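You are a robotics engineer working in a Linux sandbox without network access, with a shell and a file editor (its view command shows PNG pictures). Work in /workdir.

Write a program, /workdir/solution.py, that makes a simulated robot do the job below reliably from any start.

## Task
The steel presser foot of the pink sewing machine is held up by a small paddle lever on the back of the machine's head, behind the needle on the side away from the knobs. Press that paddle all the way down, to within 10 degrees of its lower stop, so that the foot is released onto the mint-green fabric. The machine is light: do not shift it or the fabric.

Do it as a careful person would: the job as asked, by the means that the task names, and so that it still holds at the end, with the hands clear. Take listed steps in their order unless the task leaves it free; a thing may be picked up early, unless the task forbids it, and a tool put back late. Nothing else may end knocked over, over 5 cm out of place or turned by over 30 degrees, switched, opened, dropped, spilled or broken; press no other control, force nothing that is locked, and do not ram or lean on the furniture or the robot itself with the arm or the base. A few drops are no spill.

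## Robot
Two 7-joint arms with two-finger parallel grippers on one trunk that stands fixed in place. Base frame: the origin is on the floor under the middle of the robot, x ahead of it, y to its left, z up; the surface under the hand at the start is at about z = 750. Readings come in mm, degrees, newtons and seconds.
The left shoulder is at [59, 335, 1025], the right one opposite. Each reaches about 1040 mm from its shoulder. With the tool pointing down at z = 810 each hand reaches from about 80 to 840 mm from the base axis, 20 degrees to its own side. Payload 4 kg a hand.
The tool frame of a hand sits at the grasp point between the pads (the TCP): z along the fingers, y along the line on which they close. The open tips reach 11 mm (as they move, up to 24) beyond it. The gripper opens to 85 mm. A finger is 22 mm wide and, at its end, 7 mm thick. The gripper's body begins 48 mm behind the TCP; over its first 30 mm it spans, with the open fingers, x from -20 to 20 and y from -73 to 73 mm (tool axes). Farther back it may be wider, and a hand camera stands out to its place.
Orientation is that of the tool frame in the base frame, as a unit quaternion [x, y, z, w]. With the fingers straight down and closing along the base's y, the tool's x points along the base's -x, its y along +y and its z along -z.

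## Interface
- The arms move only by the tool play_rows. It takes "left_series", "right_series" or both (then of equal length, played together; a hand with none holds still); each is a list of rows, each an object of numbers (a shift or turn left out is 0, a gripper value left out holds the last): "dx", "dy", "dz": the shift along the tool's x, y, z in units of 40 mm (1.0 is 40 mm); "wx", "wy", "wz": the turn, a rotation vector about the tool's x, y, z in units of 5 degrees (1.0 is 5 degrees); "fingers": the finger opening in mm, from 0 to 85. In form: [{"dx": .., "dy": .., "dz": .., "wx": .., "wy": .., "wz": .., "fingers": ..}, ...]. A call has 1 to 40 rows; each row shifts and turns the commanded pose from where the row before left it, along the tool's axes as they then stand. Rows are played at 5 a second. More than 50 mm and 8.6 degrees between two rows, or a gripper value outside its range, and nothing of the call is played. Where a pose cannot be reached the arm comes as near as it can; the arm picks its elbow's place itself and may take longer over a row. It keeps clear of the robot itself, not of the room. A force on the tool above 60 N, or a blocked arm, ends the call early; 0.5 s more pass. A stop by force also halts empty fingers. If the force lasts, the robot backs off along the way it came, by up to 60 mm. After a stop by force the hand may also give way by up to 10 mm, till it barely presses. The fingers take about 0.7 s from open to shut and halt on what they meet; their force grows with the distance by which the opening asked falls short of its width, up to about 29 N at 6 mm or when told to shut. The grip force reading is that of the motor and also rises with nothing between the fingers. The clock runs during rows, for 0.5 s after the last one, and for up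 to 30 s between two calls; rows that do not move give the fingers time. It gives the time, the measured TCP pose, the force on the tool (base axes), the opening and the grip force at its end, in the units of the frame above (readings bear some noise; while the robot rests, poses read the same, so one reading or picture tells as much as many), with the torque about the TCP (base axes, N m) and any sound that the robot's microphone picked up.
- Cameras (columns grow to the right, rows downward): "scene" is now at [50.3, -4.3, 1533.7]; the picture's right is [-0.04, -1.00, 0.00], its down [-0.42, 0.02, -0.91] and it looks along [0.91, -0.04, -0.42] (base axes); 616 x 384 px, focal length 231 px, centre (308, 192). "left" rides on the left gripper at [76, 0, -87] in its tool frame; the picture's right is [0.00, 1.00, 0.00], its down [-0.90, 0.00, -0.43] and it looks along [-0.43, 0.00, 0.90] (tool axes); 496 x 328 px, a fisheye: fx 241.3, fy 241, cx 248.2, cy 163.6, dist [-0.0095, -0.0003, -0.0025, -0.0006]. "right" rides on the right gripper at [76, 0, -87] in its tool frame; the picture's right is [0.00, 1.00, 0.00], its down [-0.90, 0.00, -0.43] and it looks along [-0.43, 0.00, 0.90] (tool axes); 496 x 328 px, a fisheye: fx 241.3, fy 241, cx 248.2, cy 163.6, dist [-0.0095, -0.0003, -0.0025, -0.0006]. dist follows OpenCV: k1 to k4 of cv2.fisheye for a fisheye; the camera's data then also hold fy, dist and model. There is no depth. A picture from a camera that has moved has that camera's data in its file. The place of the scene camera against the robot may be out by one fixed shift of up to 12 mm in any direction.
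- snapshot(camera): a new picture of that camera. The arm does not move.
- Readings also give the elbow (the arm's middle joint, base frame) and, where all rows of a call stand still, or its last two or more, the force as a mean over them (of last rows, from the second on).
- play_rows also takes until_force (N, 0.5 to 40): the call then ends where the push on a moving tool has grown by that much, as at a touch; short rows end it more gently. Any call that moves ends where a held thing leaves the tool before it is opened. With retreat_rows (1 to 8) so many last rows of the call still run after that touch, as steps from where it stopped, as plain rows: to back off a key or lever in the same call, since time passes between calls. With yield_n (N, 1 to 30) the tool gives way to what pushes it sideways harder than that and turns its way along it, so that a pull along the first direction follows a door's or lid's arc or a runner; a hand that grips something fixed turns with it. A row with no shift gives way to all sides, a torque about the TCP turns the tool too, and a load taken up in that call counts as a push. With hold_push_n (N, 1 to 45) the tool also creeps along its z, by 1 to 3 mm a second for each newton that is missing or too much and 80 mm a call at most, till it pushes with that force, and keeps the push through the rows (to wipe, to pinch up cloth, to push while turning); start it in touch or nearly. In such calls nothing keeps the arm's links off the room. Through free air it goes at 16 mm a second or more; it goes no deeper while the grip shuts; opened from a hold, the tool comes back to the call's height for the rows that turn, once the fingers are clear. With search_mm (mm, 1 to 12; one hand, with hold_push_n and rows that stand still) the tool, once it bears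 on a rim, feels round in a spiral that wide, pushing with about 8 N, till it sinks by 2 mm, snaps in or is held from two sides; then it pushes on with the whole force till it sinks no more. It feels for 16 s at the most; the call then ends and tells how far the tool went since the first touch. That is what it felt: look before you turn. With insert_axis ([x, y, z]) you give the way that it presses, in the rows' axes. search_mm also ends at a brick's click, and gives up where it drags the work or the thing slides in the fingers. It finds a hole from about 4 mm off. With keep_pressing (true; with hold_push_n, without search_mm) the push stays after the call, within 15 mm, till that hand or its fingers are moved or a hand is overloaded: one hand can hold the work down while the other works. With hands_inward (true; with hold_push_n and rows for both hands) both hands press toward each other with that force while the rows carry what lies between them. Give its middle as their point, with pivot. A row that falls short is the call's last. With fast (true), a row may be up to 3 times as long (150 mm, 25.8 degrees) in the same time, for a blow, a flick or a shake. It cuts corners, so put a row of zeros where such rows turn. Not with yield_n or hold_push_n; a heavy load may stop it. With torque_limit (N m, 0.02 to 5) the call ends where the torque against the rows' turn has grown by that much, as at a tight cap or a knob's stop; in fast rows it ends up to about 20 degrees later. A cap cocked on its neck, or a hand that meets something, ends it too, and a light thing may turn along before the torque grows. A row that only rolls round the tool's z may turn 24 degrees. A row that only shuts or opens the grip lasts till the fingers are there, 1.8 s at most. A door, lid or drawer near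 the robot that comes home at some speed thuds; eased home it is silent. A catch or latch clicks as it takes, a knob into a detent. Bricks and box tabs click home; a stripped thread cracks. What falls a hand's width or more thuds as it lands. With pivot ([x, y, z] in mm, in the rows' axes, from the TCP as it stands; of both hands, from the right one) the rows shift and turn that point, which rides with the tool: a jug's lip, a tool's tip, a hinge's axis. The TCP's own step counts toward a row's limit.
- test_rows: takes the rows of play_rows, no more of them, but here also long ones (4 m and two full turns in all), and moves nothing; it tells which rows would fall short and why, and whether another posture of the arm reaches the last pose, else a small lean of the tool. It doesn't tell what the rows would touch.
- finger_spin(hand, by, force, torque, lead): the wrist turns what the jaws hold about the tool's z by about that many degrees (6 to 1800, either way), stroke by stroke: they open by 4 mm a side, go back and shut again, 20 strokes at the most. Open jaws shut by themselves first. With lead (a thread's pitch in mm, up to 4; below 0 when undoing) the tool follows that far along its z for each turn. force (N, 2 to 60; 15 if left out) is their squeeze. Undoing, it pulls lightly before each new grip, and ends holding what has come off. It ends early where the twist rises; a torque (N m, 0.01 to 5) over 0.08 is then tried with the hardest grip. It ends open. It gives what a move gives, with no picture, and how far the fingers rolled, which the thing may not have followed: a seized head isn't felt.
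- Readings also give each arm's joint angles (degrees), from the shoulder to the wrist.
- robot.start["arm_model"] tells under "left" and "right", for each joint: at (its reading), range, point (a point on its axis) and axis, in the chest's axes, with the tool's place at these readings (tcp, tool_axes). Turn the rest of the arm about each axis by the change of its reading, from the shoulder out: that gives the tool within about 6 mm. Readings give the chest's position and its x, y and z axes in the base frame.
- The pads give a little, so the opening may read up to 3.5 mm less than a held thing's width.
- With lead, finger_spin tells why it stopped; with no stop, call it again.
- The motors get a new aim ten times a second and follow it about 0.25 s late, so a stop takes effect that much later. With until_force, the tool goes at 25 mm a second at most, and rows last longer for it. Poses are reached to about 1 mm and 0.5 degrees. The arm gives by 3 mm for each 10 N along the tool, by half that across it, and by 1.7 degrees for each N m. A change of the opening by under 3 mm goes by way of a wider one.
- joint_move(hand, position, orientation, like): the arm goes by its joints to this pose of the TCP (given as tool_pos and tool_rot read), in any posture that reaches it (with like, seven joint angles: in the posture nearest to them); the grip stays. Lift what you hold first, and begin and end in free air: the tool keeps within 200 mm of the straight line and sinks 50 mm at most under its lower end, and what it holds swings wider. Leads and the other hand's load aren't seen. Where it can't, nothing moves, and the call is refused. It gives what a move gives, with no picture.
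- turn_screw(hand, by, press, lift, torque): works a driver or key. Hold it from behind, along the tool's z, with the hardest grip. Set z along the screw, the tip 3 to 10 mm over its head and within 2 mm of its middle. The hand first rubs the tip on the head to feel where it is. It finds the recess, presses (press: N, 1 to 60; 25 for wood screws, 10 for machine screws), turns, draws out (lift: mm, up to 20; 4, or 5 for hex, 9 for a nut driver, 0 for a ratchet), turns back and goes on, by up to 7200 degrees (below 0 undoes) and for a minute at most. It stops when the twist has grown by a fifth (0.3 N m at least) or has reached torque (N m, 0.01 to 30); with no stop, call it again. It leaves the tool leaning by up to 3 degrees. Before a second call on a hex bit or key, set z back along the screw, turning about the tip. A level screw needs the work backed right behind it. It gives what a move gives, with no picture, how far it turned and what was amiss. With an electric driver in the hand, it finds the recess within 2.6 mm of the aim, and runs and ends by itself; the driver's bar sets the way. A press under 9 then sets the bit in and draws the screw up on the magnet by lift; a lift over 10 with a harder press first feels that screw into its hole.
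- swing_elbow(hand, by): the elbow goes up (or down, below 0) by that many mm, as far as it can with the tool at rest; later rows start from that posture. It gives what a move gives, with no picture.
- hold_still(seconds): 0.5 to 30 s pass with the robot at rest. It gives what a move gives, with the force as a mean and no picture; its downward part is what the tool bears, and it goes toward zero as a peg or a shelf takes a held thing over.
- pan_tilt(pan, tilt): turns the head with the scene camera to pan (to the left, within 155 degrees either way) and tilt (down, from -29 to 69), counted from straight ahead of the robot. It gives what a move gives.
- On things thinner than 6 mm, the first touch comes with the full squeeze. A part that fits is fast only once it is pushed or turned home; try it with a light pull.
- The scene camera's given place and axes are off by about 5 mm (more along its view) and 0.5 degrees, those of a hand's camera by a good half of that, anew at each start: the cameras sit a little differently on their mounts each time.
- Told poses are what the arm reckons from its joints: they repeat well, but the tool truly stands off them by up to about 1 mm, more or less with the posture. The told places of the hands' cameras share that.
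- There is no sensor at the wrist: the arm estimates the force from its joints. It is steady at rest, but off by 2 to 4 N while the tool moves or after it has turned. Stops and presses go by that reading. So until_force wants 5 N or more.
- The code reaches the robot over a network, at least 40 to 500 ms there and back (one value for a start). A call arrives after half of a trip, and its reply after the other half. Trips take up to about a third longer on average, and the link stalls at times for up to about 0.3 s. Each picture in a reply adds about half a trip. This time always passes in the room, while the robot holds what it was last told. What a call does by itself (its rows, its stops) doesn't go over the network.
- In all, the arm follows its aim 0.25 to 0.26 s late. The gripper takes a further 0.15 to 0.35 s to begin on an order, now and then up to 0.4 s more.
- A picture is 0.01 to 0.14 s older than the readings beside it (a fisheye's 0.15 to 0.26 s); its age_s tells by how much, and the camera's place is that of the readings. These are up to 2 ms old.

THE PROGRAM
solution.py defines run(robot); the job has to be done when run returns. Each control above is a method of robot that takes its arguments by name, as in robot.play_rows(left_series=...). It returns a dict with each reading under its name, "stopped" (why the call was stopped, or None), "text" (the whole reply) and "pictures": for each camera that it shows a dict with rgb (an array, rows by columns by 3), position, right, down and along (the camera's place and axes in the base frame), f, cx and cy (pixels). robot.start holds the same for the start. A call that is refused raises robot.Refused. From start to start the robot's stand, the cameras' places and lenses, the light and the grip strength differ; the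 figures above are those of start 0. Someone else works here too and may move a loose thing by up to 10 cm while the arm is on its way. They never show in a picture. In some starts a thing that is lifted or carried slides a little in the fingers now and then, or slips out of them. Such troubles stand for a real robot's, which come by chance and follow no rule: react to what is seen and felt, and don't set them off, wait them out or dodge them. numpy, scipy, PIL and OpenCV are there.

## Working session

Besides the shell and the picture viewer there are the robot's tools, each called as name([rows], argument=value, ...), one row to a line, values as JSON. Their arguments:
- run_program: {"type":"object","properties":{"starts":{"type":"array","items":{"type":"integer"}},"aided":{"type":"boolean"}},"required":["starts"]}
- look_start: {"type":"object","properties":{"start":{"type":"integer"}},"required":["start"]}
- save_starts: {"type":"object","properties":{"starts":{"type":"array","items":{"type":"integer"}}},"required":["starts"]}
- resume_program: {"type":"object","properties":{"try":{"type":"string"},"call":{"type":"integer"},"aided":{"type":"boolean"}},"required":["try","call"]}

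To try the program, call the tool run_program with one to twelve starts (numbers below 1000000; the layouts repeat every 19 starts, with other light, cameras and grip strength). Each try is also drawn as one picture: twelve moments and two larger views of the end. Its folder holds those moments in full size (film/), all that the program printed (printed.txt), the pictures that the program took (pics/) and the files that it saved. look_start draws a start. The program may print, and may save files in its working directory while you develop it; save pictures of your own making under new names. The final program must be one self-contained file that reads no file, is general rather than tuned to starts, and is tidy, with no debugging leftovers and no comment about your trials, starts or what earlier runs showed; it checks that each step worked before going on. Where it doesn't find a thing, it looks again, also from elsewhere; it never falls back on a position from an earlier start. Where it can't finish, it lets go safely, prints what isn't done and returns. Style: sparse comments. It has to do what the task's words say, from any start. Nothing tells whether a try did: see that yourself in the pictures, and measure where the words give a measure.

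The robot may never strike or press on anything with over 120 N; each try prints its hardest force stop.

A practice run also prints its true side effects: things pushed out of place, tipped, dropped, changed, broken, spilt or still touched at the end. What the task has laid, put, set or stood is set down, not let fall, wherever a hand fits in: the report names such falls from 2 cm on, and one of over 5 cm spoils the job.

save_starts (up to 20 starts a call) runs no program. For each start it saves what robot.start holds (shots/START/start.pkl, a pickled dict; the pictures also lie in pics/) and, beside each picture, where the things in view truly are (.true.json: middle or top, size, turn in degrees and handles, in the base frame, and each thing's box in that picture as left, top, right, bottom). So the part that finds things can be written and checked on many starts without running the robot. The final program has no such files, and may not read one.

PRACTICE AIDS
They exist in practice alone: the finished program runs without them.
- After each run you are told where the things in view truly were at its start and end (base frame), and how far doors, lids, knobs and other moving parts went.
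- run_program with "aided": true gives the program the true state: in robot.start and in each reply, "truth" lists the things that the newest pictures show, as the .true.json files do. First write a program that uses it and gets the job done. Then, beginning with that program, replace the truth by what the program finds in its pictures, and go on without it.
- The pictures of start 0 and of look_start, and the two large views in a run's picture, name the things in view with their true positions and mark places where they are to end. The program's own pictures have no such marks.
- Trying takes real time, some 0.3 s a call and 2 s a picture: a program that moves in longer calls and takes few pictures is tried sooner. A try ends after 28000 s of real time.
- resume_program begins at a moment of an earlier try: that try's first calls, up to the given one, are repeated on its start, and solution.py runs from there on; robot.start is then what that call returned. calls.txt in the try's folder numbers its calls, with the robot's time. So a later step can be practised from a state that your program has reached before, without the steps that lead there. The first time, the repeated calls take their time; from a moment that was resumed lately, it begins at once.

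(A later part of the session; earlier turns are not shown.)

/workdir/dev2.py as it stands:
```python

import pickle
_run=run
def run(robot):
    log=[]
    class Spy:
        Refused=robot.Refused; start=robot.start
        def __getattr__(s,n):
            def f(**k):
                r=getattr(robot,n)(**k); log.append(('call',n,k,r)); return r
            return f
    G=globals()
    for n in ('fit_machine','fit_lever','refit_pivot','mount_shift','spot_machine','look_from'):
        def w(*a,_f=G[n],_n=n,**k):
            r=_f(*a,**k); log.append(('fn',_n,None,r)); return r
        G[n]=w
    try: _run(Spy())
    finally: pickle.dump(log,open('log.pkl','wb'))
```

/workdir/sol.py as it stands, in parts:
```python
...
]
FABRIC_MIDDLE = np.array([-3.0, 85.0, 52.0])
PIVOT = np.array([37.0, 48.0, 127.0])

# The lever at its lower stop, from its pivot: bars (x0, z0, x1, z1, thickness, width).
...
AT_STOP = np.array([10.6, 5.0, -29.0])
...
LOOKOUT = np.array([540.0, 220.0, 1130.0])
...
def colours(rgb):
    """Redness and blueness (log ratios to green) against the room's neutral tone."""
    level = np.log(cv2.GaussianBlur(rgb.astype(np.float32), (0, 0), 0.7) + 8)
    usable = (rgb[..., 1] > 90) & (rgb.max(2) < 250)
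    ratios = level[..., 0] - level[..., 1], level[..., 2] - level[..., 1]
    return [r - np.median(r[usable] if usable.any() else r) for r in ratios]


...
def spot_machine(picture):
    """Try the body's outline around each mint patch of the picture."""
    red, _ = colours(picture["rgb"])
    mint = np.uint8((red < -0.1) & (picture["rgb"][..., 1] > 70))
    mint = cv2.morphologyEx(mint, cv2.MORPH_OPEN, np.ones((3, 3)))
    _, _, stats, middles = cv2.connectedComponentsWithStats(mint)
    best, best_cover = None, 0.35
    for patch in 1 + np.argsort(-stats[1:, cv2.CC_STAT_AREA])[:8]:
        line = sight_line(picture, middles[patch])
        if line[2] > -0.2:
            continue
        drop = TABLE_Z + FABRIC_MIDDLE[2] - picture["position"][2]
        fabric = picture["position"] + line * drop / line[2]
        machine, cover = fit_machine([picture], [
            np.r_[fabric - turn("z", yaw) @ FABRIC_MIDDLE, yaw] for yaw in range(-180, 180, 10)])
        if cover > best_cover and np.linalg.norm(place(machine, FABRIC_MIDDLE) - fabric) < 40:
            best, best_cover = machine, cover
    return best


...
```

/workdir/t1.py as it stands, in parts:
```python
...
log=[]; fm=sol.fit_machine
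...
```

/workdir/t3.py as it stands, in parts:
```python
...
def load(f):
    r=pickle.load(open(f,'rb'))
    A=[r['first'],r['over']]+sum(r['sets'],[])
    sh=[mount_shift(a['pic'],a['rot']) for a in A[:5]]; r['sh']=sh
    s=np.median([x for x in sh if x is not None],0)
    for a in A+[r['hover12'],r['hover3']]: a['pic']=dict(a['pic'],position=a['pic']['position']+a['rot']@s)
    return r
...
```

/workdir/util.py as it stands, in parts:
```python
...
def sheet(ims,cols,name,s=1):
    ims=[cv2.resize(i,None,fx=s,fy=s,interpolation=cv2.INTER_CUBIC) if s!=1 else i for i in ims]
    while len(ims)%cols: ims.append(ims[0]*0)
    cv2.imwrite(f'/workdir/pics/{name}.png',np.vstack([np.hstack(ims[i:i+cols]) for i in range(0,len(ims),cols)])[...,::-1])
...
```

View /workdir/runs/008_start100/film.png

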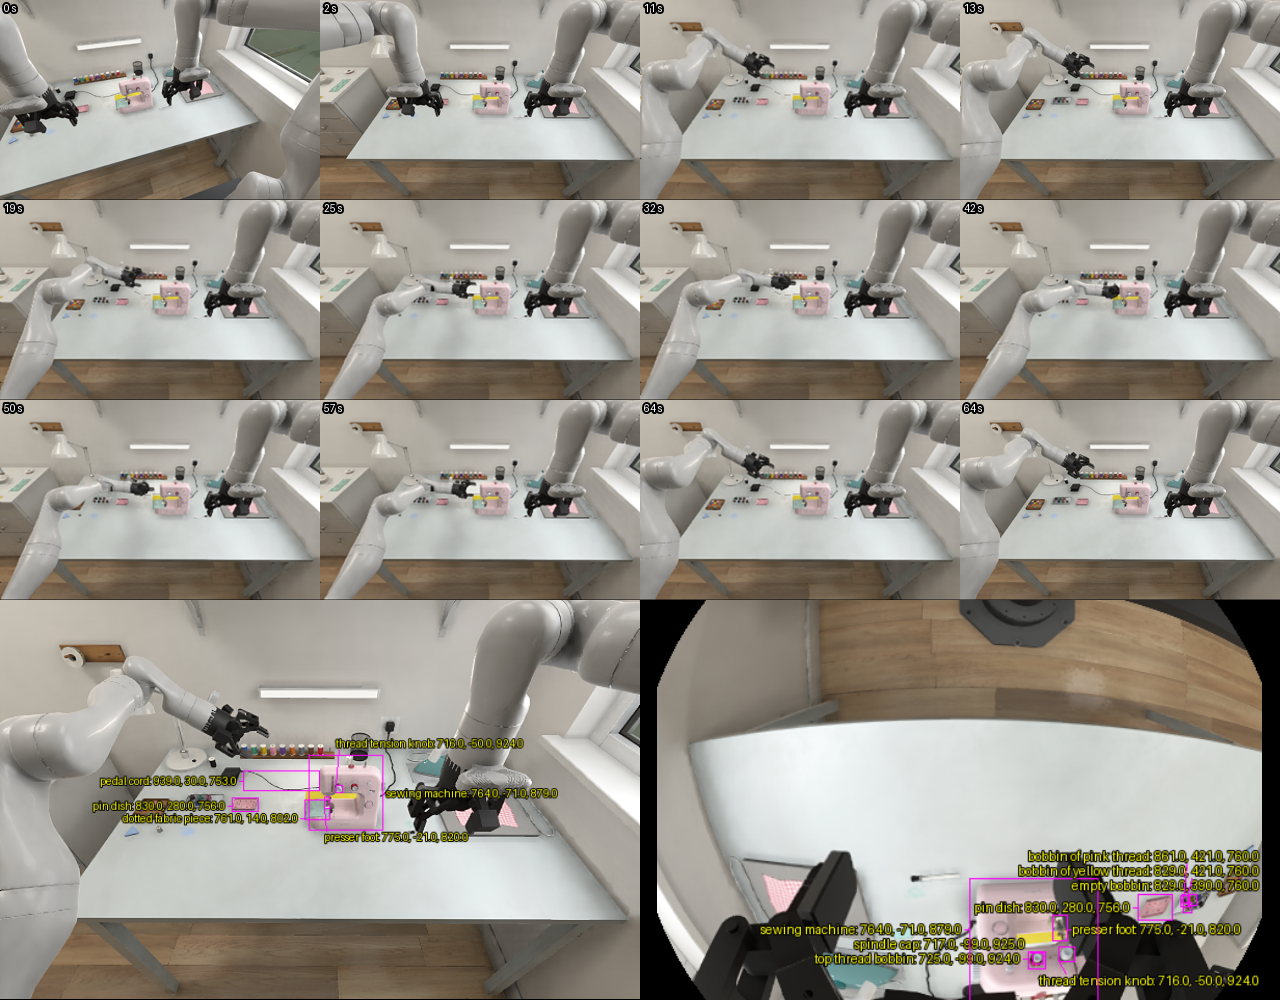

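```bash
cd /workdir && cat > rep.py <<'E'
import pickle,sys,numpy as np
np.set_printoptions(precision=2,suppress=True,linewidth=200)
for d in sys.argv[1:]:
    print('==',d)
    for kind,n,k,r in pickle.load(open(d+'/log.pkl','rb')):
        if kind=='call':
            if n=='snapshot': continue
            print(' ',n,len(k.get('left_series',[])),'t',r.get('time_s'),r.get('left_tool_pos'),'F',r.get('left_ft_force'),r['stopped'] or '')
        elif n!='look_from': print('     ',n,r)
E
python rep.py runs/008_start100 runs/008_start101
```

```text
== runs/008_start100
      mount_shift [-2.37 -3.58  0.3 ]
  pan_tilt 0 t 1.5 [410.1, 207.8, 1089.8] F [0.4, -0.4, -0.1] 
      fit_machine (array([ 873.73, -428.31,  748.35, -120.03]), -0.19381461689241847)
      fit_machine (array([ 752.12, 1361.72,  750.  , -138.58]), 0.0)
      fit_machine (array([775.68, -76.29, 752.59,  -1.23]), 0.7617072490648904)
      fit_machine (array([792.9 , 587.25, 749.16, 131.65]), -0.3922809976962609)
      fit_machine (array([1256.98,  332.77,  747.24,  103.13]), -0.7897246273529032)
      fit_machine (array([ 781.88, -105.98,  750.33, -182.07]), 0.676451419281608)
      fit_machine (array([ 779.63, -104.41,  752.24,  179.82]), 0.6740045929575307)
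      spot_machine [775.68 -76.29 752.59  -1.23]
  joint_move 0 t 10.7 [773.4, 187.0, 1046.3] F [-1.0, 1.7, 3.3] 
  play_rows 5 t 12.2 [773.4, 187.0, 1046.3] F [-1.0, 2.3, 3.4] 
  pan_tilt 0 t 13.3 [773.4, 187.0, 1046.3] F [-0.9, 2.6, 3.3] 
      fit_machine (array([ 880.29, -434.38,  747.47, -120.07]), -0.1985679703327683)
      fit_machine (array([775.79, -76.5 , 752.33,  -0.08]), 0.7667963678776201)
      fit_machine (array([868.37, 655.97, 749.21, 126.29]), -0.5269316043426654)
      fit_machine (array([1283.57,  437.42,  748.28,  111.01]), -0.14279912273576476)
      fit_machine (array([868.45, 658.37, 747.54, 125.79]), -0.523395039538433)
      fit_machine (array([ 780.  , -104.23,  751.4 , -180.52]), 0.6809252567133885)
      spot_machine [775.79 -76.5  752.33  -0.08]
  play_rows 6 t 15.9 [768.3, 186.5, 1046.2] F [0.9, 2.3, 2.5] 
  play_rows 12 t 18.9 [838.4, 121.5, 945.3] F [0.1, 1.9, 3.4] 
      mount_shift [-2.23 -3.38  0.24]
      fit_machine (array([769.1 , -73.69, 752.07,   1.07]), 0.5687575232350845)
  play_rows 10 t 21.8 [831.4, 31.6, 916.2] F [-0.1, 3.9, 3.0] 
      mount_shift [-2.59 -3.71  0.23]
      fit_machine (array([768.03, -72.43, 750.06,   0.3 ]), 0.5263861421131768)
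  play_rows 12 t 25.1 [822.2, 49.3, 880.7] F [1.0, 2.0, 4.0] 
      mount_shift [-2.41 -4.07  0.12]
      fit_machine (array([766.78, -72.96, 750.54,   1.51]), 0.5524831204261388)
  play_rows 9 t 27.8 [822.1, 41.8, 898.9] F [0.0, 2.3, 3.5] 
      mount_shift [-2.52 -3.86  0.2 ]
      fit_machine (array([767.72, -70.49, 751.72,   0.89]), 0.5592861681046398)
      fit_machine (array([767.49, -71.34, 751.25,   0.94]), 0.514269020421457)
      fit_lever (array([804.03, -22.51, 879.01,   0.94]), np.float64(55.0793786726983), 0.7247975403458892)
  play_rows 8 t 32.4 [830.8, 55.4, 928.0] F [-1.0, 1.8, 3.0] 
  play_rows 16 t 36.2 [832.7, -3.3, 912.4] F [2.0, 2.0, -0.3] 
      refit_pivot [803.49 -22.52 879.82   0.94]
  play_rows 24 t 41.7 [828.2, -4.1, 854.5] F [-2.4, -1.9, 1.1] 
  play_rows 8 t 43.8 [824.3, -4.3, 854.4] F [2.8, 0.6, -0.6] 
  play_rows 4 t 45.2 [823.1, -4.2, 854.2] F [1.0, 0.6, -0.2] 
  play_rows 20 t 49.7 [829.1, 66.2, 879.3] F [-1.7, -1.3, -0.3] 
  play_rows 11 t 53.5 [823.4, 37.2, 917.1] F [-1.8, 1.4, 1.8] 
      mount_shift [-2.05 -3.34 -0.48]
      fit_machine (array([768.02, -71.6 , 751.92,   0.37]), 0.5636684838928019)
  play_rows 11 t 56.5 [821.7, 52.1, 879.8] F [0.2, 1.3, -0.9] 
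      mount_shift [-2.11 -3.32 -0.41]
      fit_machine (array([767.38, -71.83, 751.26,   1.47]), 0.5334119590423435)
  play_rows 9 t 59.2 [821.8, 45.0, 897.5] F [-1.2, 0.0, -1.0] 
      mount_shift [-1.99 -4.01 -0.32]
      fit_machine (array([768.05, -70.19, 751.85,   0.84]), 0.5438071633941874)
      fit_machine (array([768.15, -70.81, 752.43,   0.82]), 0.5292382144553717)
      fit_lever (array([804.38, -22.29, 879.46,   0.82]), np.float64(3.772916565396847), 0.692081954287797)
  play_rows 16 t 64.0 [769.4, 187.7, 1045.6] F [-2.1, 0.9, -0.7] 
== runs/008_start101
      mount_shift [ 1.98 -2.9   3.22]
  pan_tilt 0 t 1.9 [420.3, 187.1, 1088.3] F [-0.1, 0.0, -0.1] 
      fit_machine (array([1132.84, 1337.06,  747.28,  141.1 ]), -0.8565720115626594)
      fit_machine (array([ 626.07, -446.46,  748.6 ,  -92.76]), -0.4919755018127348)
      fit_machine (array([792.44, -16.73, 751.89,   0.22]), 0.7515440943035655)
      fit_machine (array([ 447.58, -148.85,  750.  , -134.17]), -0.7687212630427335)
      fit_machine (array([  864.12, -1646.37,   750.  ,     9.94]), 0.0)
      fit_machine (array([ 1191.49, -1904.59,   750.  ,    13.73]), 0.0)
      fit_machine (array([879.1 , 721.71, 748.44, 128.52]), -0.5917902797544283)
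      fit_machine (array([ 1382.87, -1535.98,   748.13,    40.65]), -0.7432704953967558)
      spot_machine [792.44 -16.73 751.89   0.22]
  joint_move 0 t 11.4 [790.9, 243.4, 1042.5] F [2.4, 0.8, -1.2] 
  play_rows 5 t 13.3 [790.8, 243.4, 1042.8] F [2.7, 1.0, -1.4] 
  pan_tilt 0 t 14.6 [790.8, 243.4, 1042.8] F [2.6, 0.9, -1.5] 
      fit_machine (array([ 617.75, -442.08,  751.08,  -90.16]), -0.5244897071866069)
      fit_machine (array([792.79, -16.87, 751.37,   0.45]), 0.7472055848993433)
      fit_machine (array([ 895.28, -323.8 ,  747.66, -112.18]), -0.4055173063149545)
      fit_machine (array([  886.72, -1690.34,   750.  ,    18.24]), 0.0)
      fit_machine (array([ 3145.3 , -3667.67,   750.  ,   -40.65]), -0.00915242955402707)
      fit_machine (array([879.9 , 722.39, 747.58, 129.74]), -0.543488141498887)
      fit_machine (array([ 1178.62, -1909.56,   750.  ,    25.98]), 0.0)
      fit_machine (array([1313.04,  546.26,  749.04,  113.41]), -0.1458486707566462)
      spot_machine [792.79 -16.87 751.37   0.45]
  play_rows 6 t 18.1 [783.3, 246.4, 1045.0] F [3.1, 1.8, -2.2] 
  play_rows 13 t 21.5 [860.7, 179.3, 942.6] F [2.9, 0.3, -2.9] 
      mount_shift [ 2.   -2.93  3.24]
      fit_machine (array([762.74, -27.87, 749.38,   0.59]), 0.5488720714490825)
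  play_rows 11 t 25.3 [819.0, 79.6, 915.8] F [2.0, 3.1, -2.8] 
      mount_shift [ 2.05 -3.16  3.2 ]
      fit_machine (array([765.56, -20.08, 751.38,  -0.41]), 0.5902761292632418)
  play_rows 12 t 29.3 [817.5, 94.3, 878.1] F [3.6, 2.4, -3.8] 
      mount_shift [ 1.91 -2.7   3.16]
      fit_machine (array([764.97, -20.78, 749.77,   0.41]), 0.5538969995709807)
  play_rows 9 t 32.6 [817.0, 87.1, 896.3] F [3.1, 2.1, -2.1] 
      mount_shift [ 2.01 -3.38  3.24]
      fit_machine (array([765.5 , -19.39, 751.35,  -0.01]), 0.5404280242215963)
      fit_machine (array([765.51, -19.88, 750.92,  -0.03]), 0.5447305266525095)
      fit_lever (array([802.5 ,  27.66, 878.26,  -0.03]), np.float64(54.68687772841877), 0.7391950371988993)
  play_rows 8 t 38.0 [831.1, 105.8, 927.9] F [2.8, 0.9, -3.3] 
  play_rows 16 t 42.0 [831.1, 46.1, 911.3] F [0.8, 1.5, 0.3] 
      refit_pivot [802.26  27.66 878.56  -0.03]
  play_rows 24 t 48.1 [827.1, 45.9, 852.4] F [-0.2, -1.2, 1.0] 
  play_rows 7 t 50.3 [823.3, 46.0, 853.3] F [1.3, 0.0, -0.5] 
  play_rows 4 t 51.9 [822.6, 45.9, 853.2] F [-0.4, 0.4, -0.3] 
  play_rows 20 t 56.7 [829.7, 116.3, 877.3] F [-1.4, 0.5, -0.6] 
  play_rows 11 t 60.7 [823.5, 88.7, 915.9] F [-2.0, 0.3, -0.6] 
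      mount_shift [ 1.94 -2.82  3.12]
      fit_machine (array([765.53, -19.8 , 751.85,  -0.24]), 0.5855169730972172)
  play_rows 12 t 64.6 [822.2, 103.0, 878.0] F [-1.0, 2.2, -0.6] 
      mount_shift [ 1.89 -2.96  3.17]
      fit_machine (array([764.68, -20.98, 749.75,   0.52]), 0.5580226213108919)
  play_rows 9 t 67.9 [822.1, 95.9, 896.5] F [-0.7, 1.3, -0.5] 
      mount_shift [ 2.2  -3.13  3.36]
      fit_machine (array([765.58, -18.81, 751.6 ,  -0.13]), 0.5515839248785208)
      fit_machine (array([765.35, -20.03, 750.82,  -0.05]), 0.5534318498108171)
      fit_lever (array([802.02,  27.23, 878.06,  -0.05]), np.float64(2.8043986564728614), 0.7592294407577934)
  play_rows 16 t 73.2 [783.6, 247.3, 1044.2] F [-2.2, -0.7, 0.5] 
```

```bash
cd /workdir && cat t1.py; cat t2.py | head -30; cat > t5.py <<'E'
import pickle,numpy as np,cv2,sol,util
ims=[]
for s in (100,101,102):
    L=pickle.load(open(f'runs/008_start{s}/log.pkl','rb'))
    p=[r for k,n,kw,r in L if n=='snapshot' and kw['camera']=='scene'][0]['pictures']['scene']
    red,_=sol.colours(p['rgb'])
    mint=np.uint8((red<-0.1)&(p['rgb'][...,1]>70)); mint=cv2.morphologyEx(mint,cv2.MORPH_OPEN,np.ones((3,3)))
    a=p['rgb'].copy(); b=a.copy(); b[mint>0]=(255,0,0)
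    ims+=[a[120:260,220:440],b[120:260,220:440]]
util.sheet(ims,2,'mint',2.5)
E
python t5.py
```

```text
from t2 import *
import sol,time
np.set_printoptions(suppress=True,precision=1)
log=[]; fm=sol.fit_machine
def f(*a):
    r=fm(*a); log.append(r); return r
sol.fit_machine=f
for s in range(39):
    d=pickle.load(open(f'shots/{s}/start.pkl','rb')); C=truthC(s); log.clear()
    m=spot_machine(d['pictures']['scene'])
    print(s,None if m is None else m-np.r_[C,0],[round(c,2) for x,c in log if x is m],sorted([round(c,2) for x,c in log if np.linalg.norm(x[:3]-C)>60])[-1:])
from sol import *
import pickle,json,glob
from util import sheet
def truthC(s):
    T={x['name']:x for x in json.load(open(f'shots/{s}/pics/000_scene.true.json'))['things']}
    return np.array(T['handwheel']['centre'])-[2,-122,158] if 'handwheel' in T else np.array(T['sewing machine']['centre'])-[0,0,129]
def draw(v,pic,parts):
    a=np.uint8(v.crop(pic['rgb'])); b=cv2.cvtColor(np.uint8(v.evidence*127+128),cv2.COLOR_GRAY2RGB)
    for P in parts: cv2.polylines(b,[cv2.convexHull(np.int32(project(v.cam,P)*16))],True,(255,0,0),1,16,4)
    return [a,b]
if __name__=='__main__':
  ims=[]
  for s in (0,2,4,6,9,11,17,18):
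    pic=pickle.load(open(f'shots/{s}/start.pkl','rb'))['pictures']['scene']; C=truthC(s)
    ims+=draw(BodyView(pic,C+[0,0,100],200,200),pic,body_parts(np.r_[C,0]))
  for f in sorted(glob.glob('runs/007*/rec.pkl')):
    r=pickle.load(open(f,'rb'))
    for pic in (r['over']['pic'],r['sets'][0][0]['pic']): ims+=draw(BodyView(pic,r['m'][:3]+[0,0,100],200,200),pic,body_parts(r['m']))
  sheet(ims,8,'o')
```

View /workdir/pics/mint.png

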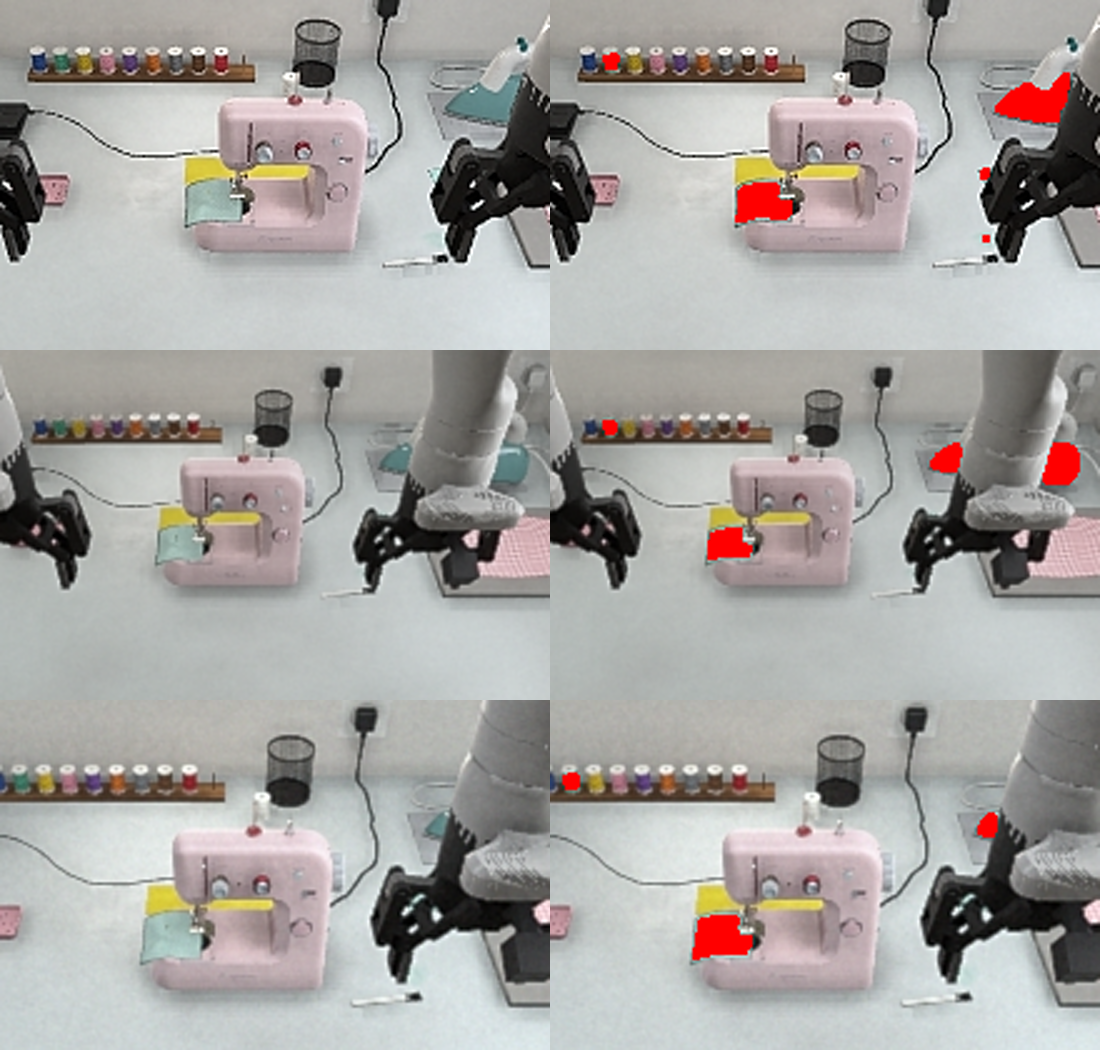

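```bash
cd /workdir && python - <<'E'
s=open('sol.py').read()
s=s.replace('''        fabric = picture["position"] + line * drop / line[2]
        machine, cover''','''        fabric = picture["position"] + line * drop / line[2]
        mm_per_pixel = drop / line[2] / picture["f"]
        if stats[patch, cv2.CC_STAT_AREA] * mm_per_pixel**2 < LEAST_FABRIC_AREA:
            continue
        machine, cover''')
s=s.replace('''FABRIC_MIDDLE = np.array([-3.0, 85.0, 52.0])
''','''FABRIC_MIDDLE = np.array([-3.0, 85.0, 52.0])
LEAST_FABRIC_AREA = 400.0
''')
open('sol.py','w').write(s)
E
python t1.py
cat > dev3.py <<'E'

_run2=run
def run(robot):
    import os
    G=globals(); mode=int(os.getcwd().split('start')[-1].split('/')[0])%4 if 'start' in os.getcwd() else None
    if mode is None:
        mode=int(open('/workdir/mode.txt').read())
    print('mode',mode,os.getcwd())
    n=[0]; sp=G['spot_machine']
    def spot(p):
        n[0]+=1
        if mode==0 and n[0]<=4: return None            # scene and hand camera see nothing: LOOKOUT
        m=sp(p)
        print('spot',n[0],m)
        if mode==1 and n[0]<=2: m=m+[-70,70,0,0]         # stale place, as after a move
        if mode==2 and n[0]<=2: m=m+[30,-90,0,0]
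        return m
    G['spot_machine']=spot
    if mode==3: G['AT_STOP']=AT_STOP+[4.5,0,0]             # first stroke ends short
    _run2(robot)
E
cat sol.py dev2.py dev3.py > solution.py; echo 0 > mode.txt
```

```text
0 [14.9 -2.6  2.1  0.3] [0.7] [0.0]
1 [ 9.7 -5.4  2.2 -0.3] [0.75] [-0.56]
2 [19.3  2.4  1.3 -0.7] [0.72] [-0.03]
3 [ 9.5  9.4  0.2 -0.5] [0.61] [-0.4]
4 [ 7.7  3.7 -0.  -2. ] [0.63] [0.0]
5 [ 7.8  5.3  0.6 -0.3] [0.71] [0.08]
6 [ 4.3  7.1  0.2 -0.3] [0.74] [-0.26]
7 [12.6  1.5  0.6  0.3] [0.77] [-0.41]
8 [20.  -1.5  2.5 -0.3] [0.74] [0.03]
9 [16.4 -7.3  1.2 -0.3] [0.74] [-0.05]
10 [12.7 12.5  1.8  0.1] [0.76] [-0.29]
11 [8.5 0.2 0.7 0.7] [0.76] [-0.35]
12 [15.1  1.4  2.8 -0.7] [0.77] [0.0]
13 [ 4.3 -0.5  1.  -0.6] [0.74] [-0.0]
14 [ 8.7  0.3  1.  -0.4] [0.65] [-0.26]
15 [10.1  5.  -1.8 -0.8] [0.65] [0.0]
16 [ 9.4  0.6  0.9 -0.7] [0.74] [-0.29]
17 [13.6 -3.7  1.7  0.1] [0.64] [0.0]
18 [ 5.3 -4.4  1.  -0.7] [0.67] [0.0]
19 [ 8.7  6.  -0.3  0.2] [0.74] [0.0]
20 [10.7  2.5  0.1  0.3] [0.73] [0.02]
21 [11.6  8.3  0.9 -0.4] [0.73] [0.02]
22 [14.4 -2.5  0.6  0.3] [0.76] [-0.31]
23 [ 9.7 -0.6  0.5 -0.4] [0.68] [0.0]
24 [-2.6 -0.4  0.3  0.2] [0.72] [0.0]
25 [20.8  0.4  3.7  1. ] [0.77] [0.0]
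26 [-1.2  3.  -0.  -1.6] [0.73] [-0.43]
27 [-1.1  0.5  0.3 -0.3] [0.64] [0.0]
28 [28.9  7.5  1.6  0.3] [0.7] [0.05]
29 [16.4  4.4  2.1  0.1] [0.67] [0.0]
30 [18.6  1.7  0.6  1. ] [0.69] [0.0]
31 [ 5.   6.7  1.4 -0. ] [0.69] [0.0]
32 [14.2 -5.3  1.7 -0.7] [0.77] [0.0]
33 [ 2.3  0.6  1.4 -1. ] [0.73] [0.0]
34 [12.4  2.5  1.4 -0.3] [0.69] [0.0]
35 [15.1  2.8  2.6 -0.5] [0.79] [0.07]
36 [11.3  2.8  1.9  0.5] [0.77] [0.24]
37 [11.7  9.2  3.1 -0. ] [0.69] [0.03]
38 [ 7.7 -3.7  1.3 -0.3] [0.78] [0.0]
```

run_program(starts=[20], aided=true)

```text
start 20: the program ran to its end; ended at 87 s after 38 calls; force stops 0; side effects: none; picture: runs/009_start20/film.png
truly, at the start (base frame, mm): sewing light button middle [685.0, -92.0, 930.0], slid to -0.0 (shut 0.0, open 2.0); handwheel middle [716.0, -143.0, 908.0], turned to 0.0 degrees (shut 0.0, open 360.0); start and stop button middle [671.0, -100.0, 854.0], slid to -0.0 (shut 0.0, open 2.0); thread tension knob middle [666.0, 0.0, 924.0], turned to 135.0 degrees (shut 0.0, open 270.0); lint brush middle [641.0, -216.0, 754.0], turned -82.0 degrees; sewing machine middle [714.0, -21.0, 879.0], turned -90.0 degrees; bobbin cover middle [685.0, 30.0, 802.0], slid to 0.0 (shut 0.0, open 34.0); presser foot middle [725.0, 29.0, 824.0], slid to 4.5 (shut 0.0, open 7.0); dotted fabric piece middle [711.0, 64.0, 802.0], its own corners [[667.0, 104.0, 792.0], [667.0, 23.0, 804.0], [755.0, 23.0, 804.0], [755.0, 104.0, 790.0]], 96% lying open; fabric offcut middle [825.0, -302.0, 750.0], its own corners [[798.0, -280.0, 750.0], [811.0, -329.0, 750.0], [851.0, -325.0, 750.0], [839.0, -276.0, 750.0]], 100% lying open
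truly, at the end (base frame, mm): presser foot lever middle [759.0, 27.0, 860.0], turned to 3.3 degrees (shut 0.0, open 75.0); sewing light button middle [685.0, -92.0, 930.0], slid to -0.0 (shut 0.0, open 2.0); handwheel middle [716.0, -143.0, 908.0], turned to 0.0 degrees (shut 0.0, open 360.0); bobbin winder spindle middle [722.0, -82.0, 974.0], turned to 0.0 degrees (shut 0.0, open 360.0); start and stop button middle [671.0, -100.0, 854.0], slid to -0.0 (shut 0.0, open 2.0); thread tension knob middle [666.0, 0.0, 924.0], turned to 135.0 degrees (shut 0.0, open 270.0); needle bar middle [720.0, 29.0, 854.0], slid to 0.2 (shut 0.0, open 15.0); lint brush middle [641.0, -216.0, 754.0], turned -82.0 degrees; sewing machine middle [714.0, -21.0, 879.0], turned -90.0 degrees; dotted fabric piece middle [711.0, 64.0, 802.0], its own corners [[667.0, 105.0, 795.0], [667.0, 23.0, 804.0], [755.0, 23.0, 804.0], [754.0, 104.0, 789.0]], 97% lying open; floral fabric piece middle [712.0, 65.0, 800.0], its own corners [[668.0, 104.0, 788.0], [668.0, 24.0, 803.0], [756.0, 24.0, 803.0], [756.0, 104.0, 788.0]], 98% lying open; pin dish middle [780.0, 330.0, 756.0], turned -90.0 degrees; presser foot middle [725.0, 29.0, 820.0], slid to 0.5 (shut 0.0, open 7.0); bobbin cover middle [684.0, 30.0, 802.0], slid to 0.0 (shut 0.0, open 34.0); empty bobbin middle [779.0, 440.0, 760.0], turned -90.0 degrees; bobbin of yellow thread middle [779.0, 471.0, 760.0], turned -42.0 degrees
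truly, parts that move: sewing light button slides from 0 (shut) to 2 (open) mm: -0 at the start, -0 to -0 on the way, -0 at the end; handwheel turns from 0 (shut) to 360 (open) degrees: 0 at the start, 0 to 0 on the way, 0 at the end; start and stop button slides from 0 (shut) to 2 (open) mm: -0 at the start, -0 to -0 on the way, -0 at the end; thread tension knob turns from 0 (shut) to 270 (open) degrees: 135 at the start, 135 to 135 on the way, 135 at the end; bobbin cover slides from 0 (shut) to 34 (open) mm: 0 at the start, 0 to 0 on the way, 0 at the end; presser foot slides from 0 (shut) to 7 (open) mm: 4.5 at the start, 0.5 to 4.5 on the way, 0.5 at the end; sewing pedal turns from 0 (shut) to 10 (open) degrees: -0 at the start, -0 to -0 on the way, -0 at the end; presser foot lever turns from 0 (shut) to 75 (open) degrees: 54.2 at the start, 3.3 to 54.2 on the way, 3.3 at the end
mode 0 /workdir/runs/009_start20
spot 5 [716.60331969 -22.4179966  748.23542262   1.05234597]
spot 6 [ 7.26723519e+02 -1.60847408e+01  7.50198400e+02  1.14500269e-01]
Done: the paddle is 3.3 degrees above its lower stop.
```

run_program(starts=[21,22,23], aided=true)

```text
start 21: the program ran to its end; ended at 83 s after 40 calls; force stops 0; side effects: none; picture: runs/010_start21/film.png
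truly, at the start (base frame, mm): sewing light button middle [735.0, -142.0, 930.0], slid to -0.0 (shut 0.0, open 2.0); speed switch middle [728.0, -151.0, 905.0], slid to 0.0 (shut 0.0, open 10.0); top thread bobbin middle [725.0, -99.0, 924.0], turned -90.0 degrees; handwheel middle [766.0, -193.0, 908.0], turned to 0.0 degrees (shut 0.0, open 360.0); start and stop button middle [721.0, -150.0, 854.0], slid to -0.0 (shut 0.0, open 2.0); thread tension knob middle [716.0, -50.0, 924.0], turned to 135.0 degrees (shut 0.0, open 270.0); lint brush middle [691.0, -266.0, 754.0], turned -82.0 degrees; sewing machine middle [764.0, -71.0, 879.0], turned -90.0 degrees; bobbin cover middle [734.0, -20.0, 802.0], slid to 0.0 (shut 0.0, open 34.0); dotted fabric piece middle [761.0, 14.0, 802.0], its own corners [[717.0, 54.0, 792.0], [717.0, -27.0, 804.0], [805.0, -27.0, 804.0], [805.0, 54.0, 790.0]], 96% lying open; presser foot middle [775.0, -21.0, 824.0], slid to 4.5 (shut 0.0, open 7.0)
truly, at the end (base frame, mm): presser foot lever middle [809.0, -23.0, 860.0], turned to 3.6 degrees (shut 0.0, open 75.0); thread tension knob middle [716.0, -50.0, 924.0], turned to 135.0 degrees (shut 0.0, open 270.0); needle bar middle [770.0, -21.0, 854.0], slid to 0.2 (shut 0.0, open 15.0); sewing light button middle [735.0, -142.0, 930.0], slid to -0.0 (shut 0.0, open 2.0); dotted fabric piece middle [761.0, 14.0, 802.0], its own corners [[717.0, 55.0, 795.0], [717.0, -27.0, 804.0], [805.0, -27.0, 804.0], [804.0, 54.0, 789.0]], 97% lying open; pin dish middle [830.0, 280.0, 756.0], turned -90.0 degrees; top thread bobbin middle [725.0, -99.0, 924.0], turned -90.0 degrees; presser foot middle [775.0, -21.0, 820.0], slid to 0.5 (shut 0.0, open 7.0); bobbin winder spindle middle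 [772.0, -132.0, 974.0], turned to 0.0 degrees (shut 0.0, open 360.0); handwheel middle [766.0, -193.0, 908.0], turned to 0.0 degrees (shut 0.0, open 360.0); start and stop button middle [721.0, -150.0, 854.0], slid to -0.0 (shut 0.0, open 2.0); bobbin cover middle [734.0, -21.0, 802.0], slid to 0.0 (shut 0.0, open 34.0); empty bobbin middle [829.0, 390.0, 760.0], turned -90.0 degrees; sewing machine middle [764.0, -71.0, 879.0], turned -90.0 degrees; bobbin of yellow thread middle [829.0, 421.0, 760.0], turned -42.0 degrees; lint brush middle [691.0, -266.0, 754.0], turned -82.0 degrees
truly, parts that move: sewing light button slides from 0 (shut) to 2 (open) mm: -0 at the start, -0 to -0 on the way, -0 at the end; speed switch slides from 0 (shut) to 10 (open) mm: 0 at the start, 0 to 0 on the way, 0 at the end; handwheel turns from 0 (shut) to 360 (open) degrees: 0 at the start, 0 to 0 on the way, 0 at the end; start and stop button slides from 0 (shut) to 2 (open) mm: -0 at the start, -0 to -0 on the way, -0 at the end; thread tension knob turns from 0 (shut) to 270 (open) degrees: 135 at the start, 135 to 135 on the way, 135 at the end; bobbin cover slides from 0 (shut) to 34 (open) mm: 0 at the start, 0 to 0 on the way, 0 at the end; presser foot slides from 0 (shut) to 7 (open) mm: 4.5 at the start, 0.4 to 4.5 on the way, 0.5 at the end; presser foot lever turns from 0 (shut) to 75 (open) degrees: 54.2 at the start, 3.6 to 54.2 on the way, 3.6 at the end
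mode 1 /workdir/runs/010_start21
spot 1 [ 7.77008341e+02 -6.29797454e+01  7.51619857e+02 -3.20014627e-01]
spot 2 [ 7.75745164e+02 -6.29933425e+01  7.50810552e+02  5.82801469e-02]
Looking again: the machine is not where it was seen before
spot 3 [ 7.77644217e+02 -6.34433685e+01  7.52022109e+02 -2.48764255e-01]
spot 4 [ 7.75199335e+02 -6.28118109e+01  7.51605057e+02  1.79494517e-01]
Done: the paddle is 3.2 degrees above its lower stop.

start 22: the program ran to its end; ended at 81 s after 40 calls; force stops 0; side effects: none; picture: runs/010_start22/film.png
truly, at the start (base frame, mm): sewing light button middle [735.0, -92.0, 930.0], slid to -0.0 (shut 0.0, open 2.0); handwheel middle [766.0, -143.0, 908.0], turned to 0.0 degrees (shut 0.0, open 360.0); start and stop button middle [721.0, -100.0, 854.0], slid to -0.0 (shut 0.0, open 2.0); lint brush middle [691.0, -216.0, 754.0], turned -82.0 degrees; sewing machine middle [764.0, -21.0, 879.0], turned -90.0 degrees; dotted fabric piece middle [761.0, 64.0, 802.0], its own corners [[717.0, 104.0, 792.0], [717.0, 23.0, 804.0], [805.0, 23.0, 804.0], [805.0, 104.0, 790.0]], 96% lying open; presser foot middle [775.0, 29.0, 824.0], slid to 4.5 (shut 0.0, open 7.0)
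truly, at the end (base frame, mm): presser foot lever middle [809.0, 27.0, 860.0], turned to 1.8 degrees (shut 0.0, open 75.0); needle bar middle [770.0, 29.0, 854.0], slid to 0.2 (shut 0.0, open 15.0); dotted fabric piece middle [761.0, 64.0, 802.0], its own corners [[717.0, 105.0, 795.0], [717.0, 23.0, 804.0], [805.0, 23.0, 804.0], [804.0, 104.0, 789.0]], 97% lying open; floral fabric piece middle [762.0, 65.0, 800.0], its own corners [[718.0, 104.0, 788.0], [718.0, 24.0, 803.0], [806.0, 24.0, 803.0], [806.0, 104.0, 788.0]], 98% lying open; presser foot middle [775.0, 29.0, 820.0], slid to 0.5 (shut 0.0, open 7.0); pin dish middle [830.0, 330.0, 756.0], turned -90.0 degrees; sewing light button middle [735.0, -92.0, 930.0], slid to -0.0 (shut 0.0, open 2.0); bobbin cover middle [735.0, 29.0, 802.0], slid to 0.0 (shut 0.0, open 34.0); handwheel middle [766.0, -143.0, 908.0], turned to 0.0 degrees (shut 0.0, open 360.0); bobbin winder spindle middle [772.0, -82.0, 974.0], turned to 0.0 degrees (shut 0.0, open 360.0); start and stop button middle [721.0, -100.0, 854.0], slid to -0.0 (shut 0.0, open 2.0); sewing machine middle [764.0, -21.0, 879.0], turned -90.0 degrees; empty bobbin middle [829.0, 440.0, 760.0], turned -90.0 degrees; lint brush middle [691.0, -216.0, 754.0], turned -82.0 degrees; bobbin of yellow thread middle [829.0, 471.0, 760.0], turned -42.0 degrees; pedal cord middle [939.0, 80.0, 753.0]
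truly, parts that move: sewing light button slides from 0 (shut) to 2 (open) mm: -0 at the start, -0 to -0 on the way, -0 at the end; handwheel turns from 0 (shut) to 360 (open) degrees: 0 at the start, 0 to 0 on the way, 0 at the end; start and stop button slides from 0 (shut) to 2 (open) mm: -0 at the start, -0 to -0 on the way, -0 at the end; presser foot slides from 0 (shut) to 7 (open) mm: 4.5 at the start, 0.5 to 4.5 on the way, 0.5 at the end; sewing pedal turns from 0 (shut) to 10 (open) degrees: -0 at the start, -0 to -0 on the way, -0 at the end; presser foot lever turns from 0 (shut) to 75 (open) degrees: 54.2 at the start, 1.8 to 54.2 on the way, 1.8 at the end; needle bar slides from 0 (shut) to 15 (open) mm: 0.1 at the start, 0.1 to 0.2 on the way, 0.2 at the end; bobbin winder spindle turns from 0 (shut) to 360 (open) degrees: 0 at the start, 0 to 0 on the way, 0 at the end
mode 2 /workdir/runs/010_start22
spot 1 [ 7.77749558e+02 -2.34521022e+01  7.51074244e+02  3.05666769e-02]
spot 2 [ 7.79102172e+02 -2.40333982e+01  7.50001025e+02  4.56134905e-04]
Looking again: the machine is not where it was seen before
spot 3 [778.05084998 -23.67321314 750.55313633  -1.2397385 ]
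spot 4 [ 7.78372086e+02 -2.36474245e+01  7.50335262e+02 -9.81168065e-02]
Done: the paddle is 1.5 degrees above its lower stop.

start 23: the program ran to its end; ended at 392 s after 175 calls; force stops 0; side effects: none; picture: runs/010_start23/film.png
truly, at the start (base frame, mm): sewing light button middle [685.0, -92.0, 930.0], slid to -0.0 (shut 0.0, open 2.0); speed switch middle [678.0, -101.0, 905.0], slid to 0.0 (shut 0.0, open 10.0); top thread bobbin middle [675.0, -49.0, 924.0], turned -90.0 degrees; handwheel middle [716.0, -143.0, 908.0], turned to 0.0 degrees (shut 0.0, open 360.0); bobbin winder spindle middle [722.0, -82.0, 974.0], turned to 0.0 degrees (shut 0.0, open 360.0); start and stop button middle [671.0, -100.0, 854.0], slid to -0.0 (shut 0.0, open 2.0); thread tension knob middle [666.0, 0.0, 924.0], turned to 135.0 degrees (shut 0.0, open 270.0); lint brush middle [641.0, -216.0, 754.0], turned -82.0 degrees; sewing machine middle [714.0, -21.0, 879.0], turned -90.0 degrees; bobbin cover middle [685.0, 30.0, 802.0], slid to 0.0 (shut 0.0, open 34.0); presser foot middle [725.0, 29.0, 824.0], slid to 4.5 (shut 0.0, open 7.0); dotted fabric piece middle [711.0, 64.0, 802.0], its own corners [[667.0, 104.0, 792.0], [667.0, 23.0, 804.0], [755.0, 23.0, 804.0], [755.0, 104.0, 790.0]], 96% lying open; fabric offcut middle [825.0, -302.0, 750.0], its own corners [[798.0, -280.0, 750.0], [811.0, -329.0, 750.0], [851.0, -325.0, 750.0], [839.0, -276.0, 750.0]], 100% lying open
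truly, at the end (base frame, mm): presser foot lever middle [760.0, 27.0, 860.0], turned to 5.8 degrees (shut 0.0, open 75.0); sewing light button middle [685.0, -92.0, 930.0], slid to -0.0 (shut 0.0, open 2.0); speed switch middle [678.0, -101.0, 905.0], slid to 0.0 (shut 0.0, open 10.0); handwheel middle [716.0, -143.0, 908.0], turned to 0.0 degrees (shut 0.0, open 360.0); bobbin winder spindle middle [722.0, -82.0, 974.0], turned to 0.0 degrees (shut 0.0, open 360.0); start and stop button middle [671.0, -100.0, 854.0], slid to -0.0 (shut 0.0, open 2.0); thread tension knob middle [666.0, 0.0, 924.0], turned to 135.0 degrees (shut 0.0, open 270.0); needle bar middle [720.0, 29.0, 854.0], slid to 0.2 (shut 0.0, open 15.0); dotted fabric piece middle [711.0, 64.0, 802.0], its own corners [[667.0, 105.0, 795.0], [667.0, 23.0, 804.0], [755.0, 23.0, 804.0], [754.0, 104.0, 789.0]], 97% lying open; floral fabric piece middle [712.0, 65.0, 800.0], its own corners [[668.0, 104.0, 788.0], [668.0, 24.0, 803.0], [756.0, 24.0, 803.0], [756.0, 104.0, 788.0]], 98% lying open; lint brush middle [641.0, -216.0, 754.0], turned -82.0 degrees; presser foot middle [725.0, 29.0, 820.0], slid to 0.5 (shut 0.0, open 7.0); pin dish middle [780.0, 330.0, 756.0], turned -90.0 degrees; sewing machine middle [714.0, -21.0, 879.0], turned -90.0 degrees; bobbin cover middle [685.0, 30.0, 802.0], slid to 0.0 (shut 0.0, open 34.0); empty bobbin middle [779.0, 440.0, 760.0], turned -90.0 degrees
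truly, parts that move: sewing light button slides from 0 (shut) to 2 (open) mm: -0 at the start, -0 to -0 on the way, -0 at the end; speed switch slides from 0 (shut) to 10 (open) mm: 0 at the start, 0 to 0 on the way, 0 at the end; handwheel turns from 0 (shut) to 360 (open) degrees: 0 at the start, 0 to 0 on the way, 0 at the end; bobbin winder spindle turns from 0 (shut) to 360 (open) degrees: 0 at the start, 0 to 0 on the way, 0 at the end; start and stop button slides from 0 (shut) to 2 (open) mm: -0 at the start, -0 to -0 on the way, -0 at the end; thread tension knob turns from 0 (shut) to 270 (open) degrees: 135 at the start, 135 to 135 on the way, 135 at the end; bobbin cover slides from 0 (shut) to 34 (open) mm: 0 at the start, 0 to 0 on the way, 0 at the end; presser foot slides from 0 (shut) to 7 (open) mm: 4.5 at the start, 0.5 to 4.5 on the way, 0.5 at the end
mode 3 /workdir/runs/010_start23
spot 1 [ 7.21011008e+02 -2.32412019e+01  7.50428428e+02  1.78741231e-01]
spot 2 [ 7.21580341e+02 -2.30071673e+01  7.51076369e+02 -3.52580402e-01]
The hand fell short: pose not reached
Looking again: a place to look from was not reached
spot 3 [ 7.22247975e+02 -2.30556426e+01  7.51382519e+02 -2.09296958e-01]
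spot 4 [ 7.22247983e+02 -2.30981387e+01  7.51393481e+02 -2.11531093e-01]
The hand fell short: pose not reached
Looking again: the way to the paddle is blocked
spot 5 [ 7.21341311e+02 -2.32465739e+01  7.50800443e+02  1.68949443e-01]
spot 6 [ 7.21685253e+02 -2.32539446e+01  7.51866964e+02 -2.25759914e-01]
The hand fell short: pose not reached
Looking again: a place to look from was not reached
spot 7 [ 7.22195089e+02 -2.32451132e+01  7.51285152e+02 -2.16541096e-01]
spot 8 [ 7.22176271e+02 -2.31934484e+01  7.51367293e+02 -2.08684954e-01]
The hand fell short: pose not reached
Done: the paddle is 5.1 degrees above its lower stop.
```

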